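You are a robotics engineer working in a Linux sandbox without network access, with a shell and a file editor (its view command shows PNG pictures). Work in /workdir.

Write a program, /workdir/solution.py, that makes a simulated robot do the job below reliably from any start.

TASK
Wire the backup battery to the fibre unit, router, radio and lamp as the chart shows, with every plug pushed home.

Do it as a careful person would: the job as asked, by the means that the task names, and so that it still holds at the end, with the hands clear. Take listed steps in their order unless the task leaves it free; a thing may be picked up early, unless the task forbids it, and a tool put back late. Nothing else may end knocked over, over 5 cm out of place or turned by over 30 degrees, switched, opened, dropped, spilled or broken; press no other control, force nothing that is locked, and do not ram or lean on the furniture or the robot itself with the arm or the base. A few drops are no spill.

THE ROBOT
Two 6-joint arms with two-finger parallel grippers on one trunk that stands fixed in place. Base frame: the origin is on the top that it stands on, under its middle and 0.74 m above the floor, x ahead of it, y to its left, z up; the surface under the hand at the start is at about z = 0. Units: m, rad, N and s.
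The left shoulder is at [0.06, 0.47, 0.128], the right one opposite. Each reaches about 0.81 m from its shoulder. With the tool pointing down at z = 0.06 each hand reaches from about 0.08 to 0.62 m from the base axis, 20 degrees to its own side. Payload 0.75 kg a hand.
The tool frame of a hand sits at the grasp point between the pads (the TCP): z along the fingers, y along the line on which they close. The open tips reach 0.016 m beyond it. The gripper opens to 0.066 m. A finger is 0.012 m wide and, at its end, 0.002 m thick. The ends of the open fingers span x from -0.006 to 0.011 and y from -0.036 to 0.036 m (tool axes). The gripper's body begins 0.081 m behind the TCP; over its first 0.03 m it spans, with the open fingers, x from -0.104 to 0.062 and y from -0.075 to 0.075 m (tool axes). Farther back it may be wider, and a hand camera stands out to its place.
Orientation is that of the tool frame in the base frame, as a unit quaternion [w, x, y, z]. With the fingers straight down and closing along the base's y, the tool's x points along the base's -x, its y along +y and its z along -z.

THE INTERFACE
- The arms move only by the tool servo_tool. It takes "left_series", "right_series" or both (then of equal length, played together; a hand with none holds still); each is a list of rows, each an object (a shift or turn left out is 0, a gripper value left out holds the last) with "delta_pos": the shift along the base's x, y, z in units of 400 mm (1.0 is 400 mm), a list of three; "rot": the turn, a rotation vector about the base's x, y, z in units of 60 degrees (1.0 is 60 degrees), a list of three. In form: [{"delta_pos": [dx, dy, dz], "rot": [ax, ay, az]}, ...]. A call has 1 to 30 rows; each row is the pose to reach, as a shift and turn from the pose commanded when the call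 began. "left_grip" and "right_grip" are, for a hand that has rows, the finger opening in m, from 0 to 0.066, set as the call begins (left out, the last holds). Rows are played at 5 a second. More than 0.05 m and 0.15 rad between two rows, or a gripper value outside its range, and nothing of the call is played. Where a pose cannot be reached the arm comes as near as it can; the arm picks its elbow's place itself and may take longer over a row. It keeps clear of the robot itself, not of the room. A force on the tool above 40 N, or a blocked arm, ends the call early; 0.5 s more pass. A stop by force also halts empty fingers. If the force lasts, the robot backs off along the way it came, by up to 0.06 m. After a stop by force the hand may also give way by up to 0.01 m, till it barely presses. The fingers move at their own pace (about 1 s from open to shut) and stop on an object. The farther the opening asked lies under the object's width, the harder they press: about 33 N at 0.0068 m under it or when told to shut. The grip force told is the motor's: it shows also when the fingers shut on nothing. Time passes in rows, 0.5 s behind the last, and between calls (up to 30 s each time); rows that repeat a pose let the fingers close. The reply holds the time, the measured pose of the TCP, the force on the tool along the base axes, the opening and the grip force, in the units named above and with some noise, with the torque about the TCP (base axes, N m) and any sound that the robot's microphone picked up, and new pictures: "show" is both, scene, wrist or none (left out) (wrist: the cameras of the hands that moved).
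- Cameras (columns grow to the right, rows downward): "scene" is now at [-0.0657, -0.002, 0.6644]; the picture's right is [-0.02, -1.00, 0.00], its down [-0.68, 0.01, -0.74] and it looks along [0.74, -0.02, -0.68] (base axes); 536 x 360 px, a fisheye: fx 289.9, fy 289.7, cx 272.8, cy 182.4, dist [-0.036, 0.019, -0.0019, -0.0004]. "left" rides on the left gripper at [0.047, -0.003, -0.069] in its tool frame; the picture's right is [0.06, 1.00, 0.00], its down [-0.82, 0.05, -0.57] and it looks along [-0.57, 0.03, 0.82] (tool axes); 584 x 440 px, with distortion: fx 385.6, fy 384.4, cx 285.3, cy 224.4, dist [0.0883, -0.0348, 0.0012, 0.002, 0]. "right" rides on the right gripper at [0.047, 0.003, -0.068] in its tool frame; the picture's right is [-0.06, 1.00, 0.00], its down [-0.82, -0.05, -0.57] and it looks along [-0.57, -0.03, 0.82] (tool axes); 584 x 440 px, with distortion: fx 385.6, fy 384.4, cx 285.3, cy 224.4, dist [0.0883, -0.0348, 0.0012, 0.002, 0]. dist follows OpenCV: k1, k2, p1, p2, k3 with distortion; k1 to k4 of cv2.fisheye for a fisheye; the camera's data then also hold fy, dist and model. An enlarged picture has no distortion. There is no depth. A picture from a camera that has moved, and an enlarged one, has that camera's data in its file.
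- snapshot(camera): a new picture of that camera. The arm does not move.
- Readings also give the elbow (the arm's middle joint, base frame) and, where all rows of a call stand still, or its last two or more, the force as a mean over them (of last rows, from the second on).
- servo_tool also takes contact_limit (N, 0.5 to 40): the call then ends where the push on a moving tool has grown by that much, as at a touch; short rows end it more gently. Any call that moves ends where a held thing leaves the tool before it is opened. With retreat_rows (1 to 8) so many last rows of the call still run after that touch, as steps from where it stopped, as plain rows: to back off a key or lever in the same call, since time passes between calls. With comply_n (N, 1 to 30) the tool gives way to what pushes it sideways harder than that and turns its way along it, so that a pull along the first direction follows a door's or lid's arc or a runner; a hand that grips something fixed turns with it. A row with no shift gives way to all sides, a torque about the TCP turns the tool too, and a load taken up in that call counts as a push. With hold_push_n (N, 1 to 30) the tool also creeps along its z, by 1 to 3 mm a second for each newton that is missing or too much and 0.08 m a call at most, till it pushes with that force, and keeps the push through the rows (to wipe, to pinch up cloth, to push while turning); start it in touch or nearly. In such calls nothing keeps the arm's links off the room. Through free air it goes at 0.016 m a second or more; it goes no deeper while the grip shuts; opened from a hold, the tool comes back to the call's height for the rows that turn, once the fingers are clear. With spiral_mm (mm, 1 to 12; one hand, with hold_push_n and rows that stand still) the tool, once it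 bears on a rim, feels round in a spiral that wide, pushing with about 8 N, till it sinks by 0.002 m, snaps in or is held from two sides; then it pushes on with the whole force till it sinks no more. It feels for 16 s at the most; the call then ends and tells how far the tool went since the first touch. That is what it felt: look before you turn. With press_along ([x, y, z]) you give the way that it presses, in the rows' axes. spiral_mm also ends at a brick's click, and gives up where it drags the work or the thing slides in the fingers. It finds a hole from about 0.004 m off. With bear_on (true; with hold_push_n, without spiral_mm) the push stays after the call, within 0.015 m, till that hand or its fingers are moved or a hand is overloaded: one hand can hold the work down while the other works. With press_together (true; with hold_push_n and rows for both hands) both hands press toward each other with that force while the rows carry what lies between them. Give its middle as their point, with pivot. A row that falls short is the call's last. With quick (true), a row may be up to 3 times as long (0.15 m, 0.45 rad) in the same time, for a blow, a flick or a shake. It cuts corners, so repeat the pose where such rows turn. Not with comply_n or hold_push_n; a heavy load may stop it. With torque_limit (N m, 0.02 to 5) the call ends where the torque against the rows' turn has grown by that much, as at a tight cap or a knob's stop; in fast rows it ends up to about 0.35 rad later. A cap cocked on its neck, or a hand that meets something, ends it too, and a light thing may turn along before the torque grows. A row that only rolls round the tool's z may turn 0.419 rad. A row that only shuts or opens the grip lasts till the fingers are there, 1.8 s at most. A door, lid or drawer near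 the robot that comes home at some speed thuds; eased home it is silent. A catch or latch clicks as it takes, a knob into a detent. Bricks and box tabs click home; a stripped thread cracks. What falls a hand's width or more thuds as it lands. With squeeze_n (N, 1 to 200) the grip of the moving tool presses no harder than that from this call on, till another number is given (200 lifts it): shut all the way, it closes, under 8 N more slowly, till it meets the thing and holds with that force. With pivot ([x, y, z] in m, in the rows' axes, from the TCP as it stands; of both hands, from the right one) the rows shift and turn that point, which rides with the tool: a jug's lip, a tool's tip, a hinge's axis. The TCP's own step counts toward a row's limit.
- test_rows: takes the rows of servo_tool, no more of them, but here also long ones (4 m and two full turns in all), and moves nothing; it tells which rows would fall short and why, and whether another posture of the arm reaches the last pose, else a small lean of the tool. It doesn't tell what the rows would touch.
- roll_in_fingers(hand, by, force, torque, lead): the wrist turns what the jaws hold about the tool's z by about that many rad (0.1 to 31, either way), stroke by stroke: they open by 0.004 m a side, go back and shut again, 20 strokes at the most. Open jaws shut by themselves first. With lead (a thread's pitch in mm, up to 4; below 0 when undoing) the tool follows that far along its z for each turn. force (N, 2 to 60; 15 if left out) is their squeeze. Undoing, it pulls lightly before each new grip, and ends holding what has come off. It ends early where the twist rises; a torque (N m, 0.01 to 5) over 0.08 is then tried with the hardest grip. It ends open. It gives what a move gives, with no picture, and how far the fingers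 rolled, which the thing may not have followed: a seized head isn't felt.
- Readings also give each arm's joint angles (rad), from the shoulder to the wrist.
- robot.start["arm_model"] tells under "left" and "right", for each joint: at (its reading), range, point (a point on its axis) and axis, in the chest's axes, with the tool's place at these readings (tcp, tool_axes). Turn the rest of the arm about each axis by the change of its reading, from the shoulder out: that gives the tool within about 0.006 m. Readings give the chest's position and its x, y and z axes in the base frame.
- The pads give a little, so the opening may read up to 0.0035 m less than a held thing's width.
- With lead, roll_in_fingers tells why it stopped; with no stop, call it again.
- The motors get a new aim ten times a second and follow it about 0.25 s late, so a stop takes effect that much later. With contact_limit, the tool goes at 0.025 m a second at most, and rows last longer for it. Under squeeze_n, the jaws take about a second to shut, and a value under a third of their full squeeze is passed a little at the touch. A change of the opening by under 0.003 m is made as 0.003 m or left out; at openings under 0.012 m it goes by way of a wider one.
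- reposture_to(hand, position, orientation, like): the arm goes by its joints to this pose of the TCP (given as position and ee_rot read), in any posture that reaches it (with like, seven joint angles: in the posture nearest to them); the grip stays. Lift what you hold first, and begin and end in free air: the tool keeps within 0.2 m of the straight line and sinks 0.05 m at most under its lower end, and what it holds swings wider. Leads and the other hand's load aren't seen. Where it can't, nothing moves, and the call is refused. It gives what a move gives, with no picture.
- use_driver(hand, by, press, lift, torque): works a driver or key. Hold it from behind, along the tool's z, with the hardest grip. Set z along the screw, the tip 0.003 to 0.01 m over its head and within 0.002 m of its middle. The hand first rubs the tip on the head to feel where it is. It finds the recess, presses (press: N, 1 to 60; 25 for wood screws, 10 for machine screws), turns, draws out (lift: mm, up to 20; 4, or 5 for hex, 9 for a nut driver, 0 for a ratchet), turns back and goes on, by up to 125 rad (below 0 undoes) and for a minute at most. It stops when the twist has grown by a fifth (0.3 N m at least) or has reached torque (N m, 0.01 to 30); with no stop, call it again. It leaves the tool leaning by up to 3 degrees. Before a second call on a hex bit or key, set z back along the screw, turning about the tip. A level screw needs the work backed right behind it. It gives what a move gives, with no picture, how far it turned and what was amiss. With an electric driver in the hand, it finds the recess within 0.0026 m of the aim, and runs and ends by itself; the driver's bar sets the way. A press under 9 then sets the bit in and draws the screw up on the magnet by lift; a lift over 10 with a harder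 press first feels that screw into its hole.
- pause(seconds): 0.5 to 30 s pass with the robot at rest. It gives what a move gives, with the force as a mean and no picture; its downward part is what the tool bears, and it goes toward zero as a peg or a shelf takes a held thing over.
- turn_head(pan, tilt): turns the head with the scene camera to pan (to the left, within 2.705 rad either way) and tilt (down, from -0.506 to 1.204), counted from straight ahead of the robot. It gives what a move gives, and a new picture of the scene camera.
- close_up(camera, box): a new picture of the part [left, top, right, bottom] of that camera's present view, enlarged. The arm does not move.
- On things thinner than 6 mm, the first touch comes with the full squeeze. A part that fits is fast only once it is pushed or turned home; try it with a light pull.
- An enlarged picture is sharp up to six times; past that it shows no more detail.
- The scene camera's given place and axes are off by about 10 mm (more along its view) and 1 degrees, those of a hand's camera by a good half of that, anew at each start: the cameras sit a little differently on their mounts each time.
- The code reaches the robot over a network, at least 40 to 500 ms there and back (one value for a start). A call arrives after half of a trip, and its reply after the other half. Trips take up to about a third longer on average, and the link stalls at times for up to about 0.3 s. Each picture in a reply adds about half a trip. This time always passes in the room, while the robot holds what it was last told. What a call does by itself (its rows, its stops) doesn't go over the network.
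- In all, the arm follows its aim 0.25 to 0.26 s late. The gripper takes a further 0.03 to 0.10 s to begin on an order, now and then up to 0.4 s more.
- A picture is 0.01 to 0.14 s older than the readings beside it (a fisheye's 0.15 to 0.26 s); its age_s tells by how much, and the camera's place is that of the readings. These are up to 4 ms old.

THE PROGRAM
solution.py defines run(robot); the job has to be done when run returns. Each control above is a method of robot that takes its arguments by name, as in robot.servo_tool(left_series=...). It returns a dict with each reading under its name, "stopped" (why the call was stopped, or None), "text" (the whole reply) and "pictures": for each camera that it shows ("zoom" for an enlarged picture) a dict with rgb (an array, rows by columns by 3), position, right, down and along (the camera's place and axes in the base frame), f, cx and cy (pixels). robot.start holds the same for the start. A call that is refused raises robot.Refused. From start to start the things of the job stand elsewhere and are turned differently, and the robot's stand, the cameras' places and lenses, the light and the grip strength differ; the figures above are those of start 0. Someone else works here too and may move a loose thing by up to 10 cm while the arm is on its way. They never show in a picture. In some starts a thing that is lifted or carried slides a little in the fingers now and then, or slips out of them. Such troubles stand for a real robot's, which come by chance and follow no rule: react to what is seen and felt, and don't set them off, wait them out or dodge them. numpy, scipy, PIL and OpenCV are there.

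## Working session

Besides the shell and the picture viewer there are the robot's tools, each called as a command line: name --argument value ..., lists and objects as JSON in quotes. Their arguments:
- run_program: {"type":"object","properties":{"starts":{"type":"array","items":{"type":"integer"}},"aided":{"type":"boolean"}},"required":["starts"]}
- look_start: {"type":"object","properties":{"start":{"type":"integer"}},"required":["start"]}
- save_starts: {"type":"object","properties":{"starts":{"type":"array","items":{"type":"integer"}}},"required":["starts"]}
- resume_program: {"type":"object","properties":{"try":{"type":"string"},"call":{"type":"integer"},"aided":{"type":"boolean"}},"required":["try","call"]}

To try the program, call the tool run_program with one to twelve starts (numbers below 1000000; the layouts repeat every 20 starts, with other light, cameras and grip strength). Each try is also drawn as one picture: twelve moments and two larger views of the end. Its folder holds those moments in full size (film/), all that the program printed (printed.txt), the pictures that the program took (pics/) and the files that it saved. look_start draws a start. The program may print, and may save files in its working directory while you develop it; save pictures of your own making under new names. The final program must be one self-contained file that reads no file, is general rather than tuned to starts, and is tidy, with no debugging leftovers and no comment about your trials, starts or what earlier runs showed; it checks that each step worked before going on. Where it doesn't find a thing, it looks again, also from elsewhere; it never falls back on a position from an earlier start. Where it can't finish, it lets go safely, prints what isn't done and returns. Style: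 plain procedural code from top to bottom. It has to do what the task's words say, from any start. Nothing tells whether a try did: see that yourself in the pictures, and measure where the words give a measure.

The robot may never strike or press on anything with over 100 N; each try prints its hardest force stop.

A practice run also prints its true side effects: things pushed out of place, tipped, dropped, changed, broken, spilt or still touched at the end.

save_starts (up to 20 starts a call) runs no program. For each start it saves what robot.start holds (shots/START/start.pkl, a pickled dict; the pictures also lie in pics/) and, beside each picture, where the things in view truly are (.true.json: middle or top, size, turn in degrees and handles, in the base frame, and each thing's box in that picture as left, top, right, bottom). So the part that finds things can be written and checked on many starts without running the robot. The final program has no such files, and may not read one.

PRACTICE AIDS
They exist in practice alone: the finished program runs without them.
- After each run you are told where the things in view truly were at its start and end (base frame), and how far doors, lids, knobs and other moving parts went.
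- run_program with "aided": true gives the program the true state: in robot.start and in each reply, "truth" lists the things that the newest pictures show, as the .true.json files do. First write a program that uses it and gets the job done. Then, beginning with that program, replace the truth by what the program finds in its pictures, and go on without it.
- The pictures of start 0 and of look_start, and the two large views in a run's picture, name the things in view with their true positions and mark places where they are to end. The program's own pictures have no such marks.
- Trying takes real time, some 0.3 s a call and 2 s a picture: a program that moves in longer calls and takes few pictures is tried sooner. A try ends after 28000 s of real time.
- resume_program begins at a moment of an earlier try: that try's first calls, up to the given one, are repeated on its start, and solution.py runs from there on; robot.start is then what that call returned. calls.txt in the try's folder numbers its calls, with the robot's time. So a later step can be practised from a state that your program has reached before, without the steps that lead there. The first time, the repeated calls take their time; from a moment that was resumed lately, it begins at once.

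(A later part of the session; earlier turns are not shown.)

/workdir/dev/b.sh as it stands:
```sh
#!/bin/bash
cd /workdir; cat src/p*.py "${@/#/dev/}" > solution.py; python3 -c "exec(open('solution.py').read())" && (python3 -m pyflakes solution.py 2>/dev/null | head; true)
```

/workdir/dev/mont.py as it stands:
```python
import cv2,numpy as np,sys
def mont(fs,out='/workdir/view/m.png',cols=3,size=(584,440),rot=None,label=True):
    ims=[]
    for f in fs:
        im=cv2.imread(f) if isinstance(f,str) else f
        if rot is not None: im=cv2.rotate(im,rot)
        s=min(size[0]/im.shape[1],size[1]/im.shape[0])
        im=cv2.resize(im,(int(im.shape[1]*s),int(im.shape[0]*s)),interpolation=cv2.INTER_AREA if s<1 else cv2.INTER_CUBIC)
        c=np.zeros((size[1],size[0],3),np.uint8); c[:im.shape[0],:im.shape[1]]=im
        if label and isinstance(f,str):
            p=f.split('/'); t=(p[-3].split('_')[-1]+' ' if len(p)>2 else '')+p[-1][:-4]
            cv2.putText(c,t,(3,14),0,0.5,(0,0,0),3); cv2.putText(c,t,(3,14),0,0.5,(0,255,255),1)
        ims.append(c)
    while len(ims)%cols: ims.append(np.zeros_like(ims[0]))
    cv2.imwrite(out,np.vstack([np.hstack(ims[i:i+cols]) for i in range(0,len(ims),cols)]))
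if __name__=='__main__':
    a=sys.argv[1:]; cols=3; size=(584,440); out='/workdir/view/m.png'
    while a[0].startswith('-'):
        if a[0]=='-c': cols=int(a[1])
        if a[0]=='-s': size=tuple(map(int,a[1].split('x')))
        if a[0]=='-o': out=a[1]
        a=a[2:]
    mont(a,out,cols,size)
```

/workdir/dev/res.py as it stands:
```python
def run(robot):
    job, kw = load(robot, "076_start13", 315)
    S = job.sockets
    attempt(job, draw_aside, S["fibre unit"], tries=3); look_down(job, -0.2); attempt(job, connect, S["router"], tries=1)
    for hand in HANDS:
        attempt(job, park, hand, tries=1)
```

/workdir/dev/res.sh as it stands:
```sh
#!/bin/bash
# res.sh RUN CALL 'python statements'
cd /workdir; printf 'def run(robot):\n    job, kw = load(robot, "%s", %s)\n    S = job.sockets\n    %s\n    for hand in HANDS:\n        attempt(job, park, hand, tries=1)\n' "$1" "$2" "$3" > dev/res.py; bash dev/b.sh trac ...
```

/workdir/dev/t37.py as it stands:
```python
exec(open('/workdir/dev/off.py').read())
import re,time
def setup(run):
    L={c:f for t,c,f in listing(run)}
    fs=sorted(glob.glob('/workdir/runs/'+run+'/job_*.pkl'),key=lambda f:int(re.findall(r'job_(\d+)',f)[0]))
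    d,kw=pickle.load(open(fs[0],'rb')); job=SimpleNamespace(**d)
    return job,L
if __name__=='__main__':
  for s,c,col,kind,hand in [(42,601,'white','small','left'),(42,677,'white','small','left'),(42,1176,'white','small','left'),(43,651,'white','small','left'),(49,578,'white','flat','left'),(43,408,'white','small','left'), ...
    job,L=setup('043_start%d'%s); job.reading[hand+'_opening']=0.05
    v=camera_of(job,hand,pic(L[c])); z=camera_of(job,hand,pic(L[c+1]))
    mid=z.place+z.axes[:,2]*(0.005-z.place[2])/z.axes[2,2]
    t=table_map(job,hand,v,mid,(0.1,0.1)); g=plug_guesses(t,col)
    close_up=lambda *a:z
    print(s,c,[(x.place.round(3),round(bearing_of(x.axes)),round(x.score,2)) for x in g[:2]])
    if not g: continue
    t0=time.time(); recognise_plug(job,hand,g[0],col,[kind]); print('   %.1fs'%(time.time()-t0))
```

```bash
cd /workdir && cat src/p8_push.py; cat dev/trace.py
```

```text
# ---------------------------------------------------------------- pushing a plug into its socket

# How far a socket may be from where it is thought to be: seen whole, and seen half hidden by the plug.
CLEAR_SPREAD = [0.003] * 3 + [0.03] * 3
HIDDEN_SPREAD = [0.00001, 0.002, 0.002] + [0.0002] * 3
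# A plug looks home within the gap for its kind. Within the doubtful gap it may be, if it snaps in or goes no farther.
HOME_GAPS, DOUBTFUL_GAP = {'round': 0.00075, 'flat': 0.0005, 'small': 0.0004}, 0.0014
# The sideways force (N) that each push adds for every metre that the fingers are off the socket's axis, and its limit.
STEERING, MOST_ASIDE = 1200.0, 5.0


def find_socket(job, hand, plug, socket, reach, spread):
    """Look at a socket past a plug, given in the tool's frame; gives the picture and the socket as seen in it, or None."""
    for parts in socket_shapes(socket.kind):
        view = close_up(job, hand, placed(box([0.0], *[(-0.011 - reach, 0.011 + reach)] * 2), socket.place, socket.axes))
        if view is None:
            raise Setback('the socket of the %s is out of view' % socket.name)
        covers = finger_covers(job, hand, view) + [placed(placed(corners, plug.place, plug.axes), *view.tool)
                                                   for corners in (plug_body(plug.kind), plug_tip(plug.kind))]
        if spread is CLEAR_SPREAD:
            fit = fit_socket(view, socket, parts, reach, covers)
        else:
            inwards, ray = socket.axes[:, 0], socket.place - view.place
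            _, place = slide_shape(view, parts, socket.place, socket.axes, reach, 40, covers=covers)
            place = place - ray * ((place - socket.place) @ inwards) / (ray @ inwards)
            fit = fit_shape(view, parts, place, socket.axes, spread, 10, covers)
        if fit.share > (0.35 if len(parts) > 1 else 0.7):
            return view, altered(socket, **vars(fit))
        trace(' retake', fit.share, len(parts))
    return view, None


def sight(job, hand, plug, socket, reach, spread):
    """The socket as seen past a plug, with how the plug stands to it; where the plug hides it, it is taken to have stayed."""
    view, seen = find_socket(job, hand, plug, socket, reach, spread)
    if not seen and spread is CLEAR_SPREAD:
        raise Setback('the socket of the %s is not in sight' % socket.name)
    seen = seen or altered(socket, share=0.0)
    pose, ray = (placed(plug.place, *view.tool), view.tool[1] @ plug.axes), unit(socket.place - view.place)
    seen.ray = ray @ seen.axes
    seen.miss = (placed([BODY / 2 + KINDS[plug.kind].length, 0, 0], *pose) - seen.place) @ seen.axes
    seen.slant = pose[1][:, 0] @ seen.axes
    # Once the tip is in the hole, the upper rim of the body tells how far it has yet to go.
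    half = KINDS[plug.kind].body[1] / 2
    droop = seen.slant[2] * np.array([half, 0, 0.4 * KINDS[plug.kind].length])
    rim = (placed([BODY / 2, 0, half], *pose) - seen.place) @ seen.axes + droop
    seen.gap = (rim[2] - half) * seen.ray[0] / seen.ray[2] - rim[0] if seen.share else max(0.9 * DOUBTFUL_GAP, -rim[0] - 0.003)
    trace(' sight', seen.share, 'miss', seen.miss * 1000, 'gap', seen.gap * 1000, np.degrees(turn_vector(seen.axes.T @ pose[1])), 'at', seen.place * 1000, np.degrees(turn_vector(seen.axes @ INWARDS)), 'F', job.reading[hand + '_contact_force'])
    return seen


def pose_before(job, hand, held, socket, gap):
    """The tool pose that puts the held plug's tip at a gap from the socket, leant about the tip if the arm needs it."""
    place, axes = tool_for(*plug_before(socket, gap), held)
    tip = placed(held.tip, place, axes)
    for _ in range(2):
        axes = lean_to_reach(job, hand, tip - axes @ held.tip, axes)
    return tip - axes @ held.tip, axes


def tip_from(job, hand, held, socket):
    """Where the readings put the held plug's tip, in the socket's axes."""
    return (placed(held.tip, *tool_pose(job, hand)) - socket.place) @ socket.axes


def press(job, hand, held, socket, push, aside=(0.0, 0.0)):
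    """Aim the joints so that the tip, on the socket's axis, bears in and aside with these forces; gives whether it may."""
    place, axes = tool_for(*plug_before(socket, -tip_from(job, hand, held, socket)[0] - 0.0001 * min(push, 10)), held)
    joints = inverse(hand, place, axes)
    jacobian, force = forward(hand, joints)[2], socket.axes @ np.r_[push, aside]
    job.way[hand] = joint_ways(jacobian, socket.axes[:, 0])
    torques = jacobian.T @ np.r_[force, np.cross(axes @ held.tip, force)]
    aim = joints + SAG + job.trim[hand] + FRICTION * job.way[hand] + torques / STIFFNESS
    try:
        play(job, hand, list(np.linspace(job.aim[hand], aim, 5)[1:]) + [aim])
    except Setback:
        if 'left the tool' in job.reading['stopped']:
            raise
        trace('press stopped', push, job.reading['stopped'][:70])
        return False
    return True


def check_hold(job, hand, held, socket):
    """Look at the held plug again, and make sure that it can be pushed home as it is held."""
    held, length = held_now(job, hand, held), KINDS[held.kind].length
    place, axes = tool_for(*plug_before(socket, -length), held)
    deep_enough = held.place[2] < (0.018 if held.kind == 'round' else 0.0195)
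    tip_ahead = held.tip[0] < -length - 0.006
    leans_back = held.axes[2, 0] > np.sin(np.radians(6.5))
    if not (deep_enough and tip_ahead and leans_back and feasible(job, hand, place, axes, -0.01)):
        raise Setback('the %s plug sits badly in the fingers' % held.colour)
    return held


def approach(job, hand, held, socket, deeper):
    """Bring the tip up to the hole in short steps, looking after each; gives the plug as held and the socket as seen."""
    behind, _, above = (job.mount[hand].place - held.tip) @ held.axes
    clear = np.clip(-0.014 * behind / above, 0.018, 0.045)
    travel(job, hand, *pose_before(job, hand, held, socket, clear + 0.012), heights=CARRY_HEIGHTS, pace=0.02)
    held = held_now(job, hand, held)
    seen = altered(socket, place=sight(job, hand, held, socket, 0.022, CLEAR_SPREAD).place)
    for gap, reach in ((clear + 0.006, 0.01), (clear, 0.005)):
        nudge(job, hand, *pose_before(job, hand, held, seen, gap), pace=0.002, gain=0.8)
        seen = sight(job, hand, held, seen, reach, CLEAR_SPREAD)
    socket.place, socket.axes = seen.place, seen.axes
    held = check_hold(job, hand, held, seen)
    seen.place = seen.place + seen.axes @ seen.ray * deeper / seen.ray[0]
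    for gap, gain in ((0.7 * clear, 0.6), (0.011, 0.5), (0.007, 0.35), (0.003, 0.3)):
        nudge(job, hand, *pose_before(job, hand, held, seen, gap), pace=0.001 if gap < 0.012 else 0.002, gain=gain)
        seen = sight(job, hand, held, seen, 0.004, HIDDEN_SPREAD)
    move(job, hand, pose_before(job, hand, held, seen, -0.0015), pace=0.001)
    return held, seen


def settle_on_tip(seen):
    """A tip that is in the hole shows how far along the line of sight the socket truly is."""
    shift = seen.ray * seen.miss[2] / seen.ray[2]
    seen.place, seen.miss = seen.place + seen.axes @ shift, seen.miss - shift


def drive_in(job, hand, held, seen):
    """Push harder and harder, steering the plug straight; gives the socket as seen at the end."""
    now, length = held, KINDS[held.kind].length
    aside, was_home, allowed, job.snapped = np.zeros(2), False, True, False
    for push in range(5, 27, 3):
        now = held_now(job, hand, now)
        seen = sight(job, hand, now, seen, 0.003, HIDDEN_SPREAD)
        seen.inside = min(seen.miss[0], length - seen.gap) > 0.28 * length
        looks_home = seen.inside and seen.gap < (DOUBTFUL_GAP if job.snapped else HOME_GAPS[held.kind])
        slid = (held.place - now.place) @ held.axes[:, 0]
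        trace('drive', push - 3, aside, seen.inside, 'slid', slid * 1000)
        trace_state(job, held=held, seen=seen)
        if (was_home and looks_home) or slid > 0.002 or not allowed or push > 23:
            break
        if seen.inside:
            settle_on_tip(seen)
        elif push > 14 or np.linalg.norm(seen.miss[1:]) > (0.003 if push == 5 else 0.0016):
            break
        was_home = looks_home
        grip_off = seen.miss[1:] - (BODY / 2 + length - PUSH_GRIP) * seen.slant[1:]
        aside = np.clip(aside - STEERING * grip_off * (not was_home), -MOST_ASIDE, MOST_ASIDE)
        allowed = press(job, hand, held, seen, push, aside)
    return seen


def insert(job, grip, held, socket):
    """Put the held plug into its socket, push it as far as the grip allows, and let go."""
    hand, deeper = grip.hand, SOCKETS[socket.name][2]
    held.axes = held.axes @ turn(X * np.radians(grip.lean))
    socket.axes = job.tilt[hand] @ job.board.axes @ INWARDS
    for _ in range(5):
        held, seen = approach(job, hand, held, socket, deeper)
        job.holding = 'plugged'
        socket.filled, socket.hand, socket.leeway = True, hand, HOME_GAPS[socket.kind]
        seen = drive_in(job, hand, held, seen)
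        press(job, hand, held, seen, 0.0)
        if seen.inside or job.snapped:
            return let_go(job, hand)
        # The tip stood on the plate, which shows how far off the plate truly is.
        deeper += np.clip(seen.miss[0] - 0.0005, -0.0007, 0.0007)
        job.holding = 'loose'
        move(job, hand, pose_before(job, hand, held, seen, 0.015), pace=0.003)
    raise Setback('the %s plug does not find the hole of the %s' % (held.colour, socket.name))


def plug_at(job, view, socket):
    """The best fit of a plug that sits in a socket, straight or cocked."""
    kind, colour = socket.kind, socket.colour
    home, axes = plug_before(socket, 0.002 - KINDS[kind].length)
    covers, fits = finger_covers(job, socket.hand, view), []
    for cocked in (0 * Y, -0.15 * Y, 0.15 * Z, -0.15 * Z, 0.15 * Y, 0.3 * Z, -0.3 * Z):
        _, place = slide_shape(view, [(plug_body(kind), MIX[colour])], home, axes @ turn(cocked), 0.011, 40,
                               np.linspace(-0.012, 0.012, 7), covers)
        fits += [fit_plug(view, colour, kind, place, axes @ turn(cocked), [0.004] * 3 + [0.03, 0.07, 0.07], covers, reaches)
                 for reaches in ((5, 4, 3, 2), (12, 8, 5, 3, 2))]
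        plug = max(fits, key=lambda fit: fit.share)
        if plug.share > 0.92:
            break
    plug.axes = rolled_like(plug.axes, axes)
    return plug


def socket_behind(job, held, socket):
    """The socket as seen past a plug, given in the tool's frame; or None if the plug's tip is not in it."""
    seen = sight(job, socket.hand, held, socket, 0.007, HIDDEN_SPREAD)
    if seen.share and abs(seen.miss[2]) > 0.002:
        # The readings' error changes with the arm's posture, so the socket's distance is taken from the plug.
        settle_on_tip(seen)
        seen = sight(job, socket.hand, held, seen, 0.003, HIDDEN_SPREAD)
    if not seen.share:
        seen.place = seen.place + seen.axes @ (seen.miss - X * KINDS[held.kind].length)
    elif abs(seen.miss[1]) < 0.002 and abs(seen.miss[2]) < 0.004:
        settle_on_tip(seen)
    else:
        return None
    return seen


def inspect(job, socket):
    """Look at a socket with the empty hand; gives it as seen, with the plug that sits in it, or None if none does."""
    hand, length = socket.hand, KINDS[socket.kind].length
    grip = stances(job, socket, COLLAR_GRIP, LEANS, [hand])[0]
    place, axes = push_pose(job, socket, grip, -length, COLLAR_GRIP)
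    for height, least in ((0.025, 0.85), (0.037, 0.85), (0.03, 0.55)):
        travel(job, hand, place - axes[:, 2] * height, axes, grip=0.036, heights=CARRY_HEIGHTS)
        view = close_up(job, hand, placed(box(*[(-0.026, 0.026)] * 2, [0.0]), *plug_before(socket, 0.002 - length)))
        if find_hole(view, socket, 0.008)[0] > 0.55:
            break
        plug = plug_at(job, view, socket)
        tip = (placed([BODY / 2 + length, 0, 0], plug.place, plug.axes) - socket.place) @ socket.axes
        trace('inspect', socket.name, vars(grip), plug.share, tip * 1000, np.degrees(turn_vector(socket.axes.T @ plug.axes)))
        if plug.share > least and np.abs(tip[1:]).max() < 0.012 and has_colour(view, plug):
            seen = socket_behind(job, in_tool(view, plug), socket)
            if seen:
                return altered(seen, plug=plug, grip=grip)
    return None


def push_from_behind(job, seen):
    """Shut the fingers on the collar of a plug that is not yet home, and push on the back of its body."""
    hand, inwards = seen.hand, seen.axes[:, 0]
    collar = placed(COLLAR_GRIP * X, seen.plug.place, seen.plug.axes)
    on_axis, way = (collar - seen.place) @ seen.axes * [1, 0, 1], collar - tool_pose(job, hand)[0]
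    # The hand is tilted against its readings, so the way down to the collar is not quite the one that they give.
    seen.place = seen.place + job.tilt[hand].T @ way - way
    straight = altered(seen.plug, place=placed(on_axis - COLLAR_GRIP * X, seen.place, seen.axes), axes=seen.axes)
    place, axes = grip_pose(straight, altered(seen.grip, roll=seen.grip.lean), COLLAR_GRIP)
    place = place + axes[:, 2] * 0.004
    set_grip(job, hand, 0.03)
    move(job, hand, (place - inwards * 0.01 - axes[:, 2] * 0.015, axes), (place - inwards * 0.01, axes), pace=0.004)
    for short in (0.006, 0.003, 0.0, 0.0, 0.0, 0.0):
        nudge(job, hand, place - inwards * short, axes, pace=0.001, gain=0.5)
        if np.linalg.norm(tool_pose(job, hand)[0] - place) < 0.002:
            break
    straight.place = straight.place + axes[:, 1] * ((tool_pose(job, hand)[0] - place) @ axes[:, 1])
    held = in_tool(SimpleNamespace(tool=tool_pose(job, hand)), straight)
    job.holding = 'plugged'
    set_grip(job, hand, 0.0)
    trace('behind', opening(job, hand), (tool_pose(job, hand)[0] - place) @ seen.axes * 1000)
    trace_state(job, held=held, seen=seen)
    if np.linalg.norm(seen.slant[1:]) > 0.2:
        # So far cocked, it has to be laid down and put in afresh.
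        job.holding = 'loose'
        raise Setback('the %s plug only hangs by its tip' % held.colour)
    if not 0.004 < opening(job, hand) < 0.0085:
        raise Setback('the fingers missed the collar of the %s plug' % held.colour)
    # Under load the hand drifts towards its shoulder, which would wedge the plug askew.
    outwards, aside = 2.5 * unit(wrist_offset(hand, place, axes)) @ seen.axes[:, 1:] * [1, 0], np.zeros(2)
    for push in (6, 9, 12, 14, 17, 20, 23, 26):
        trace(' behind', push, tip_from(job, hand, held, seen) * 1000, aside, job.reading[hand + '_contact_force'])
        aside = np.clip(aside - STEERING * tip_from(job, hand, held, seen)[1:] * [0.7, 0.3], -MOST_ASIDE, MOST_ASIDE)
        if not press(job, hand, held, seen, push, outwards + aside):
            break
    trace(' behind end', tip_from(job, hand, held, seen) * 1000, job.reading[hand + '_contact_force'])
    press(job, hand, held, seen, 0.0)
    let_go(job, hand, 0.026)



import pickle as _pickle, copy as _copy
class _Proxy:
    def __init__(self,robot,first=0):
        self._r=robot; self.start=robot.start; self.Refused=robot.Refused; self.n=first; self.t=robot.start.get('time_s',0); self.job=None; self.log=[]
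    def __getattr__(self,k):
        f=getattr(self._r,k)
        def call(**kw):
            self.n+=1; r=f(**kw); self.t=r.get('time_s',self.t)
            if r.get('heard'): trace('HEARD',k,r['heard'])
            if r.get('truth'):
                with open('truth.txt','a') as g: g.write('%d '%self.n+'; '.join('%s %s y%d t%d h%d'%(t['name'].replace(' plug',''),t['centre'],t['yaw'],t['tilt'],1000*(t['foot_top_z'][1]-t['foot_top_z'][0])) for t in r['truth'] if 'plug' in t['name'])+'\n')
            return r
        return call
_P=[None]
def _fmt(a):
    if isinstance(a,(float,np.floating)): return '%.4g'%a if abs(a)>=0.1 else '%.3f'%a
    if isinstance(a,(np.ndarray,list,tuple)): return '['+' '.join(_fmt(b) for b in a)+']'
    return str(a)
def trace(*a):
    p=_P[0]
    with open('trace.txt','a') as f: f.write('%d %.0f '%(p.n,p.t)+' '.join(_fmt(b) for b in a)+'\n')
def trace_state(job,**kw):
    d={k:v for k,v in vars(job).items() if k not in('robot','reading','lens')}; d['reading']={k:v for k,v in job.reading.items() if k!='pictures'}
    d['lens']={h:SimpleNamespace(**{**vars(v),'rgb':np.zeros((440,584,0)),'smooth':None}) for h,v in job.lens.items()}
    _pickle.dump((d,kw),open('job_%d.pkl'%_P[0].n,'wb'))
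def trace_servo(job,hand):
    r=job.reading
    with open('servo.txt','a') as f: f.write(' '.join('%.5f'%v for v in np.r_[_P[0].n,SIDE[hand],bool(r['stopped']),job.aim[hand],joints_now(job,hand),r[hand+'_contact_force'],r[hand+'_moment'],job.way[hand],job.trim[hand]])+'\n')
_new_job=new_job
def new_job(robot):
    _P[0]=_Proxy(robot); return _new_job(_P[0])
def load(robot,run,n):
    import glob
    d,kw=_pickle.load(open(glob.glob('/workdir/runs/%s*/job_%d.pkl'%(run,n))[0],'rb')); _P[0]=_Proxy(robot,n)
    return SimpleNamespace(**d,robot=_P[0]),SimpleNamespace(**kw)
_attempt=attempt
def attempt(job,step,*a,tries):
    if _P[0].t>LIMIT and step is not park: return False
    return _attempt(job,step,*a,tries=tries)
LIMIT=2600
_load=load
def load(robot,run,n):
    job,kw=_load(robot,run,n)
    for s in job.sockets.values(): [vars(s).setdefault(k,v) for k,v in dict(slants=[1,-1],laid=None,swing=0.0,leeway=0.0014).items()]
    job.snapped=False
    return job,kw
```

```bash
cd /workdir && cat src/p1_arm.py src/p2_cam.py; ls runs 2>/dev/null | tail -5; ls; cat dev/sm.sh dev/tr.sh
```

```text
# ---------------------------------------------------------------- the arms

SHOULDER = np.array([0.06, 0.47, 0.128])
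UPPER_ARM = np.array([0.05955, 0.0, 0.3])
FOREARM = 0.3
WRIST_TO_TCP = 0.1993
REACH = 0.599
WIDE_OPEN = 0.066
ARM_RADIUS = 0.031
AERIAL_TIP = np.array([-0.046, 0.229, 0.23])
JOINT_RANGE = np.array([[-3.054, -1.815, 0.035, -3.054, -1.832, -3.054],
                        [3.054, 1.221, 3.106, 3.054, 2.199, 3.054]])
TOOL_ON_WRIST = np.array([[0.0, 0, 1], [0, 1, 0], [-1, 0, 0]])
# A joint rests short of its aim by its sag, and by its friction on the side it came from (rad).
SAG = np.array([0.0, -0.019, -0.007, 0.001, 0.0, 0.0])
FRICTION = np.array([0.002, 0.015, 0.007, 0.003, 0.003, 0.002])
STIFFNESS = np.array([60.0, 135.0, 120.0, 58.0, 58.0, 10.0])


def turn(vector):
    return Rotation.from_rotvec(vector).as_matrix()


def turn_vector(matrix):
    return Rotation.from_matrix(matrix).as_rotvec()


def unit(vector):
    return vector / np.linalg.norm(vector)


def heading(degrees):
    return np.array([np.cos(np.radians(degrees)), np.sin(np.radians(degrees)), 0.0])


def wrap(degrees):
    return (degrees + 180) % 360 - 180


def hand_axes(yaw, pitch=0.0, roll=0.0):
    """Fingers down, camera side towards yaw, the wrist leant that way by pitch; roll is about the level x."""
    return Rotation.from_euler('ZXY', [yaw, roll, pitch], degrees=True).as_matrix() * [1, -1, -1]


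def forward(hand, joints):
    """Place and axes of the tool, and its Jacobian."""
    side = SIDE[hand]
    pivots = np.array([[0, 0, -side], Y, Y, [-side, 0, 0], Y, [-side, 0, 0]], float)
    links = [SHOULDER * [1, side, 1], 0 * X, UPPER_ARM, FOREARM * X, 0 * X, 0 * X]
    place, axes, points, lines = np.zeros(3), np.eye(3), [], []
    for pivot, link, angle in zip(pivots, links, joints - [0, 0, np.pi / 2, 0, 0, 0]):
        place = place + axes @ link
        points.append(place)
        lines.append(axes @ pivot)
        axes = axes @ turn(pivot * angle)
    place = place + axes[:, 0] * WRIST_TO_TCP
    return place, axes @ TOOL_ON_WRIST, np.vstack([np.cross(lines, place - points).T, np.transpose(lines)])


def wrist_offset(hand, place, axes):
    return place - axes[:, 2] * WRIST_TO_TCP - SHOULDER * [1, SIDE[hand], 1]


def inverse(hand, place, axes):
    side = SIDE[hand]
    wrist = wrist_offset(hand, place, axes)
    upper, bend = np.linalg.norm(UPPER_ARM), np.arctan2(UPPER_ARM[0], UPPER_ARM[2])
    span = min(np.linalg.norm(wrist), upper + FOREARM - 1e-4)
    bearing = np.arctan2(wrist[1], wrist[0])
    rise = np.arctan2(wrist[2], np.hypot(wrist[0], wrist[1]))
    shoulder = np.pi / 2 - rise - bend - np.arccos((upper ** 2 + span ** 2 - FOREARM ** 2) / (2 * upper * span))
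    elbow = np.pi + bend - np.arccos((upper ** 2 + FOREARM ** 2 - span ** 2) / (2 * upper * FOREARM))
    rest = turn(Y * (np.pi / 2 - shoulder - elbow)) @ turn(-Z * bearing) @ axes @ TOOL_ON_WRIST.T
    return np.array([-side * bearing, shoulder, elbow, -side * np.arctan2(rest[1, 0], -rest[2, 0]),
                     np.arccos(np.clip(rest[0, 0], -1, 1)), -side * np.arctan2(rest[0, 1], rest[0, 2])])


def reachable(hand, place, axes, slack=0.0, joint_slack=0.04):
    if np.linalg.norm(wrist_offset(hand, place, axes)) > REACH - slack:
        return False
    joints = inverse(hand, place, axes)
    return bool(np.all(joints > JOINT_RANGE[0] + joint_slack) and np.all(joints < JOINT_RANGE[1] - joint_slack))


def arm_points(job, hand, place, axes):
    """Points along both sides of the arm, in the board's frame, with the known error of the readings taken out."""
    axes = job.tilt[hand].T @ axes
    joints = inverse(hand, place, axes)
    shoulder, wrist = SHOULDER * [1, SIDE[hand], 1], place - axes[:, 2] * WRIST_TO_TCP
    elbow = shoulder + turn(-Z * SIDE[hand] * joints[0]) @ turn(Y * joints[1]) @ UPPER_ARM
    middle = np.r_[np.linspace(shoulder, elbow, 10), np.linspace(elbow, wrist, 30), np.linspace(wrist, place, 6)[1:3]]
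    aside = np.outer(np.r_[np.full(10, 0.028), np.linspace(0.028, 0.006, 32)], unit(np.cross(Z, wrist - shoulder)))
    return (np.r_[middle + aside, middle, middle - aside] - job.board.place) @ job.board.axes


def lean_to_reach(job, hand, place, axes):
    """The axes, leant towards the shoulder as far as it takes to reach the place, with the forearm over the aerial."""
    for _ in range(120):
        wrist = wrist_offset(hand, place, axes)
        over_aerial = np.linalg.norm(arm_points(job, hand, place, axes) - AERIAL_TIP, axis=1).min()
        if np.linalg.norm(wrist) <= REACH and over_aerial > ARM_RADIUS + 0.0005:
            break
        axes = turn(0.005 * unit(np.cross(axes[:, 2], wrist))) @ axes
    return axes


def joints_now(job, hand):
    """The joint readings, which are coarse, refined by the reading of the tool's place."""
    joints = np.delete(job.reading[hand + '_joint angles'], 2)
    place, _, jacobian = forward(hand, joints)
    return joints + np.linalg.pinv(jacobian[:3]) @ (job.reading[hand + '_position'] - place)


def tool_pose(job, hand):
    return forward(hand, joints_now(job, hand))[:2]


def opening(job, hand):
    return job.reading[hand + '_opening']


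def take_command(job, hand, place, axes):
    """Go to a pose by the joints, after which the commanded pose is known exactly."""
    x, y, z, w = Rotation.from_matrix(axes).as_quat()
    joints = inverse(hand, place, axes)
    job.reading = job.robot.reposture_to(hand=hand, position=place.tolist(), orientation=[w, x, y, z],
                                         like=np.insert(joints, 2, 0.0).tolist())
    job.aim[hand] = joints


def renew_command(job, hand):
    """A stop leaves the commanded pose a little unsure; in free air it is made known again."""
    place, axes, _ = forward(hand, job.aim[hand])
    take_command(job, hand, place, lean_to_reach(job, hand, place, axes))


def listen(job, reply):
    """Note the snap that a plug makes as it goes home."""
    job.snapped = job.snapped or 'snap' in str(reply.get('heard'))


def play(job, hand, aims, grip=None):
    """Command these joint angles one after the other, in rows short enough for the servo."""
    path = [job.aim[hand]]
    for aim in np.clip(aims, JOINT_RANGE[0] + 0.005, JOINT_RANGE[1] - 0.005):
        (place, axes, _), (last_place, last_axes, _) = forward(hand, aim), forward(hand, path[-1])
        length = max(np.linalg.norm(place - last_place) / 0.04, np.linalg.norm(turn_vector(axes @ last_axes.T)) / 0.13,
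                     np.abs(aim - path[-1]).max() / 0.25)
        path += list(np.linspace(path[-1], aim, int(length) + 2)[1:])
    for first in range(1, len(path), 22):
        start, start_axes, _ = forward(hand, job.aim[hand])
        rows = []
        for aim in path[first:first + 22]:
            place, axes, _ = forward(hand, aim)
            rows.append({'delta_pos': ((place - start) / 0.4).tolist(),
                         'rot': (turn_vector(axes @ start_axes.T) / (np.pi / 3)).tolist()})
        order = {hand + '_series': rows}
        if grip is not None and first == 1:
            order[hand + '_grip'] = float(min(grip, WIDE_OPEN))
        job.reading = job.robot.servo_tool(**order)
        job.aim[hand] = aim
        listen(job, job.reading)
        trace_servo(job, hand)
        if job.reading['stopped']:
            job.aim[hand] = joints_now(job, hand) + SAG
            raise Setback('the %s arm stopped: %s' % (hand, job.reading['stopped']))
        if np.abs(joints_now(job, hand) - aim).max() > 0.4:
            job.aim[hand] = joints_now(job, hand)
            raise Setback('the %s arm does not follow' % hand)


def joint_path(job, hand, poses, pace):
    """Joint angles along straight lines from where the tool is through the poses."""
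    path = [joints_now(job, hand)]
    for place, axes in poses:
        begin, end = path[-1], inverse(hand, place, lean_to_reach(job, hand, place, axes))
        start = forward(hand, begin)[0]
        count = int(max(np.linalg.norm(place - start) / pace, np.abs(end - begin)[3:].max() / 0.12)) + 1
        for share in np.arange(1, count + 1) / count:
            blend = begin + share * (end - begin)
            between = start + share * (place - start)
            joints = inverse(hand, between, lean_to_reach(job, hand, between, forward(hand, blend)[1]))
            path.append(joints if np.abs(joints - blend).max() < 1.0 else blend)


def move(job, hand, *poses, pace=0.03, grip=None):
    """Take the tool through the poses, making up for sag and friction; gives how far each joint fell short."""
    path, aims = joint_path(job, hand, poses, pace), []
    for joints, step in zip(path[1:], np.diff(path, axis=0)):
        job.way[hand] = np.where(np.abs(step) > 0.001, np.sign(step), job.way[hand])
        aims.append(joints + SAG + FRICTION * job.way[hand] + job.trim[hand])
    play(job, hand, aims + aims[-1:] * 2, grip)
    return path[-1] - joints_now(job, hand)


def nudge(job, hand, place, axes, pace=0.012, gain=0.6):
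    """A short move in free air, from whose shortfall the next one learns."""
    short = move(job, hand, (place, axes), pace=pace)
    job.trim[hand] = np.clip(job.trim[hand] + gain * short, -0.03, 0.03)


def set_grip(job, hand, width):
    play(job, hand, [job.aim[hand]] * 5, width)


# ---------------------------------------------------------------- the hand cameras

def camera_of(job, hand, picture):
    """A picture with its lens, and its place corrected by what the fingertips showed."""
    tool, mount = tool_pose(job, hand), job.mount[hand]
    return SimpleNamespace(
        rgb=np.ascontiguousarray(picture['rgb']), smooth=cv2.GaussianBlur(picture['rgb'].astype(np.float32), (0, 0), 1.0),
        tool=tool, place=placed(mount.place + mount.error, *tool), axes=tool[1] @ mount.axes,
        focal=np.array([picture['f'], picture.get('fy', picture['f'])]),
        centre=np.array([picture['cx'], picture['cy']]), bend=picture.get('dist'))


def project(view, points):
    local = (np.asarray(points) - view.place) @ view.axes
    flat = local[..., :2] / np.maximum(local[..., 2:], 1e-3)
    if view.bend is not None:
        k1, k2, p1, p2, k3 = view.bend
        x, y = flat[..., 0], flat[..., 1]
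        square = np.minimum(x * x + y * y, 1.5)
        gain = 1 + square * (k1 + square * (k2 + square * k3))
        flat = np.stack([x * gain + 2 * p1 * x * y + p2 * (square + 2 * x * x),
                         y * gain + 2 * p2 * x * y + p1 * (square + 2 * y * y)], -1)
    return flat * view.focal + view.centre


def sample(image, pixels):
    pixels = np.asarray(pixels, np.float32)
    return cv2.remap(image, pixels[..., 0], pixels[..., 1], cv2.INTER_LINEAR, borderMode=cv2.BORDER_REPLICATE)


def snapshot(job, hand):
    return camera_of(job, hand, job.robot.snapshot(camera=hand)['pictures'][hand])


def close_up(job, hand, points):
    """An enlarged picture that holds these points, or None where they are out of view."""
    whole = altered(job.lens[hand])
    place, axes = tool_pose(job, hand)
    whole.place, whole.axes = place + axes @ (job.mount[hand].place + job.mount[hand].error), axes @ job.mount[hand].axes
    size = np.array(whole.rgb.shape[1::-1], float)
    pixels = project(whole, points)
    middle = (pixels.min(0) + pixels.max(0)) / 2
    if np.any(middle < 0) or np.any(middle > size):
        return None
    half = size / 2 * np.clip((np.ptp(pixels, axis=0) / size).max(), 0.18, 0.9)
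    middle = np.clip(middle, half, size - half)
    box = np.clip(np.r_[middle - half, middle + half], 0, np.r_[size, size])
    reply = job.robot.close_up(camera=hand, box=box.tolist())
    listen(job, reply)
    return camera_of(job, hand, reply['pictures']['zoom'])


def aim_camera(job, hand, place, target, yaw=0.0):
    """The tool pose that puts the camera at a place, looking at a target."""
    mount = job.mount[hand]
    axes = hand_axes(yaw, -35)
    along, wanted = axes @ mount.axes[:, 2], unit(np.subtract(target, place))
    axes = turn(unit(np.cross(along, wanted)) * np.arccos(along @ wanted)) @ axes
    return place - axes @ mount.place, axes


def new_job(robot):
    job = SimpleNamespace(robot=robot, reading=robot.start, aim={}, way={}, trim={}, tilt={}, level={}, mount={}, lens={},
                          busy=None, holding=None, glimpsed=None, snapped=False, setbacks=0, changes=0, sockets={},
                          board=SimpleNamespace(place=0.33 * X, axes=np.eye(3)))
    for hand in HANDS:
        picture = robot.start['pictures'][hand]
        place, axes = tool_pose(job, hand)
        left, _, right = np.linalg.svd(np.c_[picture['right'], picture['down'], picture['along']])
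        job.mount[hand] = SimpleNamespace(place=axes.T @ (picture['position'] - place), axes=axes.T @ left @ right,
                                          error=np.zeros(3))
        job.lens[hand] = camera_of(job, hand, picture)
        job.way[hand], job.trim[hand], job.tilt[hand] = np.zeros(6), np.zeros(6), np.eye(3)
    return job


077_start13
078_start16
079_start16
080_start16
081_start13
dev
pics
runs
shots
solution.py
src
src_028
src_031
src_032
src_033
src_035
src_042
src_043
src_044
src_045
src_052
src_058
src_066
src_067
src_076
start0
view
#!/bin/bash
# sm.sh RUN from to [extra pattern]: short summary of a run's trace
for d in /workdir/runs/$1*; do awk -v a=${2:-0} -v b=${3:-99999} '$1>=a && $1<=b' $d/trace.txt | grep -a "SETBACK\| shift \| pick \|behind end\|press stopped\|tip over$4" | sed -E "s/np.float64\(([^)]*)\)/\1/g; s/\{'hand': '(.)[a-z]*', 'facing': ([0-9]+), 'pitch': (-?[0-9]+), 'roll': (-?[0-9]+)[^}]*\}/\1 f\2 p\3 r\4/; s/stopped in row.*\):/:/; s/(0\.[0-9]{3})[0-9]/\1/g; s/^([0-9]+) [0-9]+/\1/" | cut -c1-125; done
#!/bin/bash
# tr.sh RUN colour : truth changes of one colour's plugs
grep -o "^[0-9]* \|$2 [a-z ]*\[[^;]*" /workdir/runs/$1*/truth.txt | tr '\n' ' ' | sed 's/ \([0-9]*\)  /\n\1 /g' | grep $2 | sed "s/$2 //g" | awk '{k=$0; sub(/^[0-9]* /,"",k); if(k!=p) print; p=k}'
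```

```bash
cd /workdir && bash dev/sm.sh 080 0 9999 "\|== connect\| down \|look " | head -60; ls runs/080_start16 | head -30; cat runs/080_start16/printed.txt | head -20; echo; bash dev/sm.sh 079 0 9999 "\|== connect\| down " | head -40
```

```text
558 == connect radio 856.7
563 look left 0.276 [[0.324 0.178 1.425]]
566 shift [0.324 0.176 0.007] 91.13 to [0.365 0.476 0.006] -170 l f0 p-10 r0
569 pick CROSSEDorange round l f0 p-10 r20 [0.319 0.179 0.010] 89.95 -0.009 [8 48] [3 10] 
574  down [1.179 -1.258 -4.949] 0.019
575 SETBACK the fingers missed the orange plug
582 look left 0.176 []
584 look left 0.027 []
586 look left 0.326 []
591 look right -0.123 []
596 look left 0.476 []
598 look left 0.101 []
600 look left 0.251 []
604 look right -0.273 [[0.321 -0.338 1.581]]
607 look right -0.048 []
612 look left 0.401 []
616 look right -0.423 [[0.31 -0.342 1.535]]
619 look right -0.198 []
624 look left 0.551 []
628 look right -0.573 []
630 look right -0.348 []
632 look right -0.498 []
632 SETBACK no loose orange plug is in sight
639 == connect radio 1029
643 look left 0.184 [[0.305 0.222 1.573]]
646 shift [0.308 0.221 0.010] -168.2 to [0.38 0.184 0.005] -130 l f180 p30 r0
649 pick white small l f180 p30 r0 [0.308 0.224 0.010] -170.3 0.000 [0 0] [0 0] 
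654  down [-0.689 -0.035 -0.132] 0.024
662 == connect radio 1075
666 look left 0.184 [[0.381 0.188 1.59]]
670 pick white small l f180 p26 r0 [0.38 0.189 0.009] -130.9 -0.005 [0 0] [0 0] 
675  down [-0.192 2.235 0.037] 0.024
calls.txt
film
film.png
job_558.pkl
job_639.pkl
job_662.pkl
job_697.pkl
job_700.pkl
job_703.pkl
job_706.pkl
job_709.pkl
job_712.pkl
pics
printed.txt
servo.txt
solution.py
trace.txt
truth.txt
Setback: the fingers missed the orange plug
Setback: no loose orange plug is in sight

588 == connect radio 918
597 SETBACK the white plug only hangs by its tip
601 == connect radio 942.4
608 shift [0.342 0.196 0.008] -178.6 to [0.38 0.184 0.005] -130 l f0 p-10 r0
612 pick white small l f0 p-10 r0 [0.340 0.196 0.007] -179.5 0.008 [0 0] [0 0] 
617  down [-0.679 0.332 1.208] 0.019
625 == connect radio 988.2
634 pick white small l f180 p26 r0 [0.384 0.196 0.006] -124.2 -0.005 [0 0] [0 0] 
639  down [0.443 -0.931 0.864] 0.020
677 press stopped 20 : the force on the tool passed its limit a
683 == connect radio 1060
```

```bash
cd /workdir && tail -3 runs/080_start16/calls.txt | cut -c1-150; grep -a "== connect" runs/080_start16/trace.txt; bash dev/res.sh 080_start16 639 'attempt(job, connect, S["radio"], tries=10); wire(job, S["lamp"])'
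```

```text
719 1145.8 s reposture_to
720 1147.4 s servo_tool
721 1148.3 s reposture_to
558 857 == connect radio 856.7
639 1029 == connect radio 1029
662 1075 == connect radio 1075
```

resume_program --try "080_start16" --call 639 --aided true

```text
start 16: the program ran to its end; ended at 1875 s after 493 calls; force stops 1, the hardest at 40 N; side effects: none; picture: runs/082_start16/film.png
truly, at the start (base frame, m): yellow lead middle [0.364, -0.1, 0.003]; yellow round plug middle [0.377, 0.146, 0.006], turned -3.0 degrees; yellow round plug middle [0.35, -0.345, 0.006], turned 177.0 degrees; blue lead middle [0.481, 0.065, 0.003]; blue round plug middle [0.467, 0.31, 0.006], turned 3.0 degrees; blue round plug middle [0.496, -0.18, 0.006], turned -177.0 degrees; white lead middle [0.553, 0.092, 0.003]; white flat plug middle [0.553, -0.154, 0.005], turned -180.0 degrees; white small flat plug middle [0.553, 0.336, 0.005], turned 0.0 degrees; orange lead middle [0.312, -0.073, 0.003]; orange flat plug middle [0.307, -0.319, 0.005], turned 179.0 degrees; orange round plug middle [0.318, 0.172, 0.006], turned -1.0 degrees
truly, at the end (base frame, m): yellow lead middle [0.392, -0.234, 0.018]; yellow round plug middle [0.28, -0.096, 0.042], turned 88.0 degrees; yellow round plug middle [0.279, -0.37, 0.042], turned 90.0 degrees; blue lead middle [0.396, -0.105, 0.018]; blue round plug middle [0.28, -0.044, 0.042], turned 93.0 degrees; blue round plug middle [0.279, -0.225, 0.042], turned 89.0 degrees; white lead middle [0.399, 0.085, 0.015]; white flat plug middle [0.28, 0.005, 0.042], turned 88.0 degrees; white small flat plug middle [0.281, 0.181, 0.042], turned 92.0 degrees; orange lead middle [0.368, 0.169, 0.018]; orange flat plug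 middle [0.28, 0.055, 0.042], turned 90.0 degrees; orange round plug middle [0.279, 0.325, 0.042], turned 90.0 degrees
Setback: no loose orange plug is in sight
Setback: the orange plug lies out of reach
Setback: the orange plug lies out of reach
Setback: the orange plug lies out of reach
Setback: the orange plug sits badly in the fingers
```

```bash
cd /workdir && bash dev/sm.sh 082 700 9999 "\|== connect\| down \|move lead" | head -70
```

```text
713 press stopped 20 : the force on the tool passed its limit a
719 == connect radio 1140
775 SETBACK no loose orange plug is in sight
803 shift [0.323 -0.336 0.011] -87.69 to [0.35 -0.476 0.005] -87.69 r f0 p0 r0
806 pick CROSSEDorange flat r f0 p0 r0 [0.311 -0.327 0.006] -86 0.000 [0 0] [0 0] 
811  down [-0.335 1.559 0.858] 0.018
826 SETBACK the orange plug lies out of reach
834 SETBACK the orange plug lies out of reach
842 SETBACK the orange plug lies out of reach
875 shift [0.342 -0.490 0.004] -90.92 to [0.38 -0.538 0.005] -90.92 r f0 p0 r0
878 pick CROSSEDorange flat r f0 p0 r0 [0.345 -0.476 0.007] -88.71 0.004 [3 0] [3 0] 
883  down [-1.461 0.454 1.023] 0.019
900 shift [0.338 -0.061 0.009] 107.2 to [0.38 0.080 0.006] -145 r f0 p10 r-20
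907 pick CROSSEDorange round r f0 p-10 r10 [0.326 -0.049 0.003] 107.8 -0.009 [3 27] [3 7] 
912  down [-1.923 -1.163 -1.398] 0.014
930 shift [0.371 0.096 0.006] -161.2 to [0.365 0.476 0.006] -170 l f0 p0 r0
934 pick CROSSEDorange round l f0 p0 r0 [0.370 0.095 0.007] -162 0.000 [0 0] [0 0] 
939  down [-0.386 -0.176 0.929] 0.017
949 == connect USB B 1603
956 pick CROSSEDorange flat l f180 p18 r0 [0.400 0.144 0.006] -131.1 -0.005 [0 1] [0 0] 
961  down [1.756 -0.146 -1.97] 0.019
972 SETBACK the orange plug sits badly in the fingers
976 == connect USB B 1649
981 shift [0.354 0.059 0.005] -157.2 to [0.38 0.060 0.005] -145 l f0 p0 r0
985 pick CROSSEDorange flat l f0 p0 r0 [0.354 0.060 0.006] -157.9 0.008 [0 0] [0 0] 
990  down [-0.011 0.455 1.406] 0.018
998 == connect USB B 1690
1005 pick CROSSEDorange flat l f180 p18 r0 [0.384 0.069 0.006] -141.6 -0.005 [0 0] [0 0] 
1010  down [1.825 -0.111 1.121] 0.019
1051 == connect USB B 1751
1054 == connect lamp 1753
1059 shift [0.384 0.443 0.007] 154.6 to [0.38 0.328 0.006] -130 l f0 p0 r0
1063 pick CROSSEDorange round l f0 p0 r0 [0.383 0.443 0.008] 153.8 0.000 [0 0] [0 0] 
1068  down [-0.492 -1.524 -0.746] 0.018
1076 == connect lamp 1798
1084 pick CROSSEDorange round l f180 p18 r0 [0.380 0.327 0.007] -116.5 -0.005 [0 0] [0 0] 
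1089  down [-0.296 0.588 0.023] 0.019
1124 == connect lamp 1863
```

```bash
cd /workdir && cat dev/t81.py; echo ------; cat dev/t82.py; echo -----; cat dev/off.py; echo ----; grep -l "cluttered\|lead_against" dev/*.py
```

```text
import sys,glob,re,numpy as np
n=0
for pat in sys.argv[1:]:
  for d in sorted(glob.glob('/workdir/runs/%s*'%pat)):
    seq=[];last=None;done=None
    for l in open(d+'/trace.txt',errors='ignore'):
        m=re.search(r' sight (\S+) miss \[(\S+) (\S+) (\S+)\] gap (\S+)',l)
        if m: last=[float(m[k]) for k in range(1,6)]
        m=re.search(r'^(\d+) \d+ drive (\d+) .* (True|False)',l)
        if m:
            if m[2]=='2': seq=[]
            if m[3]=='True': seq.append((int(m[1]),last))
        m=re.search(r'^(\d+) \d+ inspect (.*?) \{.*\} (\S+) ',l)
        if m and seq:
            n+=1; a=np.array([s[1] for s in seq]); ok=float(m[3])>0.6
            if not ok or np.abs(a[:,2]).max()>1.2 or np.abs(a[:,3]).max()>1.8: print(d[-12:],seq[0][0],m[2],'ok' if ok else 'FELL',' '.join('(%.1f %.1f %.1f g%.1f)'%tuple(r[1:]) for r in a))
            seq=[]
print(n)
------
exec(open('/workdir/dev/t37.py').read().split("if __name__")[0])
job,L=setup('076_start13'); S=np.loadtxt('/workdir/runs/076_start13/servo.txt')
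for r in S[(S[:,0]>=333)&(S[:,0]<=335)]:
    for q in (r[3:9],r[9:15]):
        p,a,_=forward('right',q); print(int(r[0]),p,a[:,2],clearance(job,'right',p,a))
-----
import glob,json,pickle,sys,numpy as np,cv2
exec(''.join(open(f).read() for f in sorted(glob.glob('/workdir/src/p*.py'))))
np.set_printoptions(precision=3,suppress=True,linewidth=200)
sys.path.insert(0,'/workdir/dev')
from mont import mont
def pic(f):
    d=json.load(open(f[:-4]+'.json')); d['rgb']=cv2.imread(f)[:,:,::-1].copy(); return d
def offjob(s):
    class R: start=pickle.load(open(f'/workdir/shots/{s%20}/start.pkl','rb'))
    return new_job(R)
def pics(run):
    hand=None
    for f in sorted(glob.glob(f'/workdir/runs/{run}/pics/*.png')):
        k=f.split('_')[-1][:-4]
        if k in('left','right'): hand=k
        if k!='scene' and '000_' not in f: yield f,hand,k
def show(ims,cols,size=(584,440)): mont([i[:,:,::-1].copy() for i in ims],cols=cols,size=size)
def draw(im,view,parts,place,axes,col=(0,255,0),covers=(),k=1):
    pts=outline(view,parts,place,axes,4.0,covers)[0]
    for u in project(view,pts): cv2.circle(im,tuple((np.round(((u+0.5)*k-0.5)*16)).astype(int)),12,col,-1,cv2.LINE_AA,4)
    return im
ERR={(0,'left'):(-1,-2.1,-6.5),(0,'right'):(4.7,2.8,-6.7),(1,'left'):(-6.9,-2.5,6),(2,'left'):(2.4,-1.8,-6.7),(2,'right'):(-0.6,0.6,-2.3),(3,'left'):(4,-2.9,-8.6),(3,'right'):(11.2,3,-14.2),(4,'left'):(5.1,-.9,-5.8),(5,'left'):(-9.8,3,6.1),(6,'left'):(-.8,7.2,-.4),(6,'right'):(-.8,.4,-.4),(7,'left'):(-7.4,2.3,5.6),(7,'right'):(-3.1,-6.9,-2.2),(8,'left'):(-2.2,1.1,-4.2),(9,'left'):(2.4,-.3,-7.1),(9,'right'):(-4.8,4.1,5.9)}
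def caljob(s):
    job=offjob(s)
    for h in HANDS: job.mount[h].error=np.array(ERR.get((s,h),(0,0,0)))/1000
    job.board=SimpleNamespace(place=np.array([0.3,0,0]),axes=np.eye(3))
    return job
PAL=np.array([[0,0,255],[255,255,0],[255,100,0],[255,255,255],[0,0,0]],np.uint8)
def trace(*a): print(*a)
def trace_state(*a,**k): pass
def trace_servo(*a,**k): pass
from pv import listing
def at(run,t): return pic(min(listing(run),key=lambda l:abs(l[0]-t))[2])

_camera_of=camera_of; _tool_pose=tool_pose
def camera_of(job,hand,picture):
    global tool_pose
    l,_,r=np.linalg.svd(np.c_[picture['right'], picture['down'], picture['along']]); ta=l@r@job.mount[hand].axes.T
    tool_pose=lambda j,h:(np.array(picture['position'])-ta@job.mount[hand].place,ta)
    v=_camera_of(job,hand,picture); tool_pose=_tool_pose
    return v
----
dev/t54.py
```

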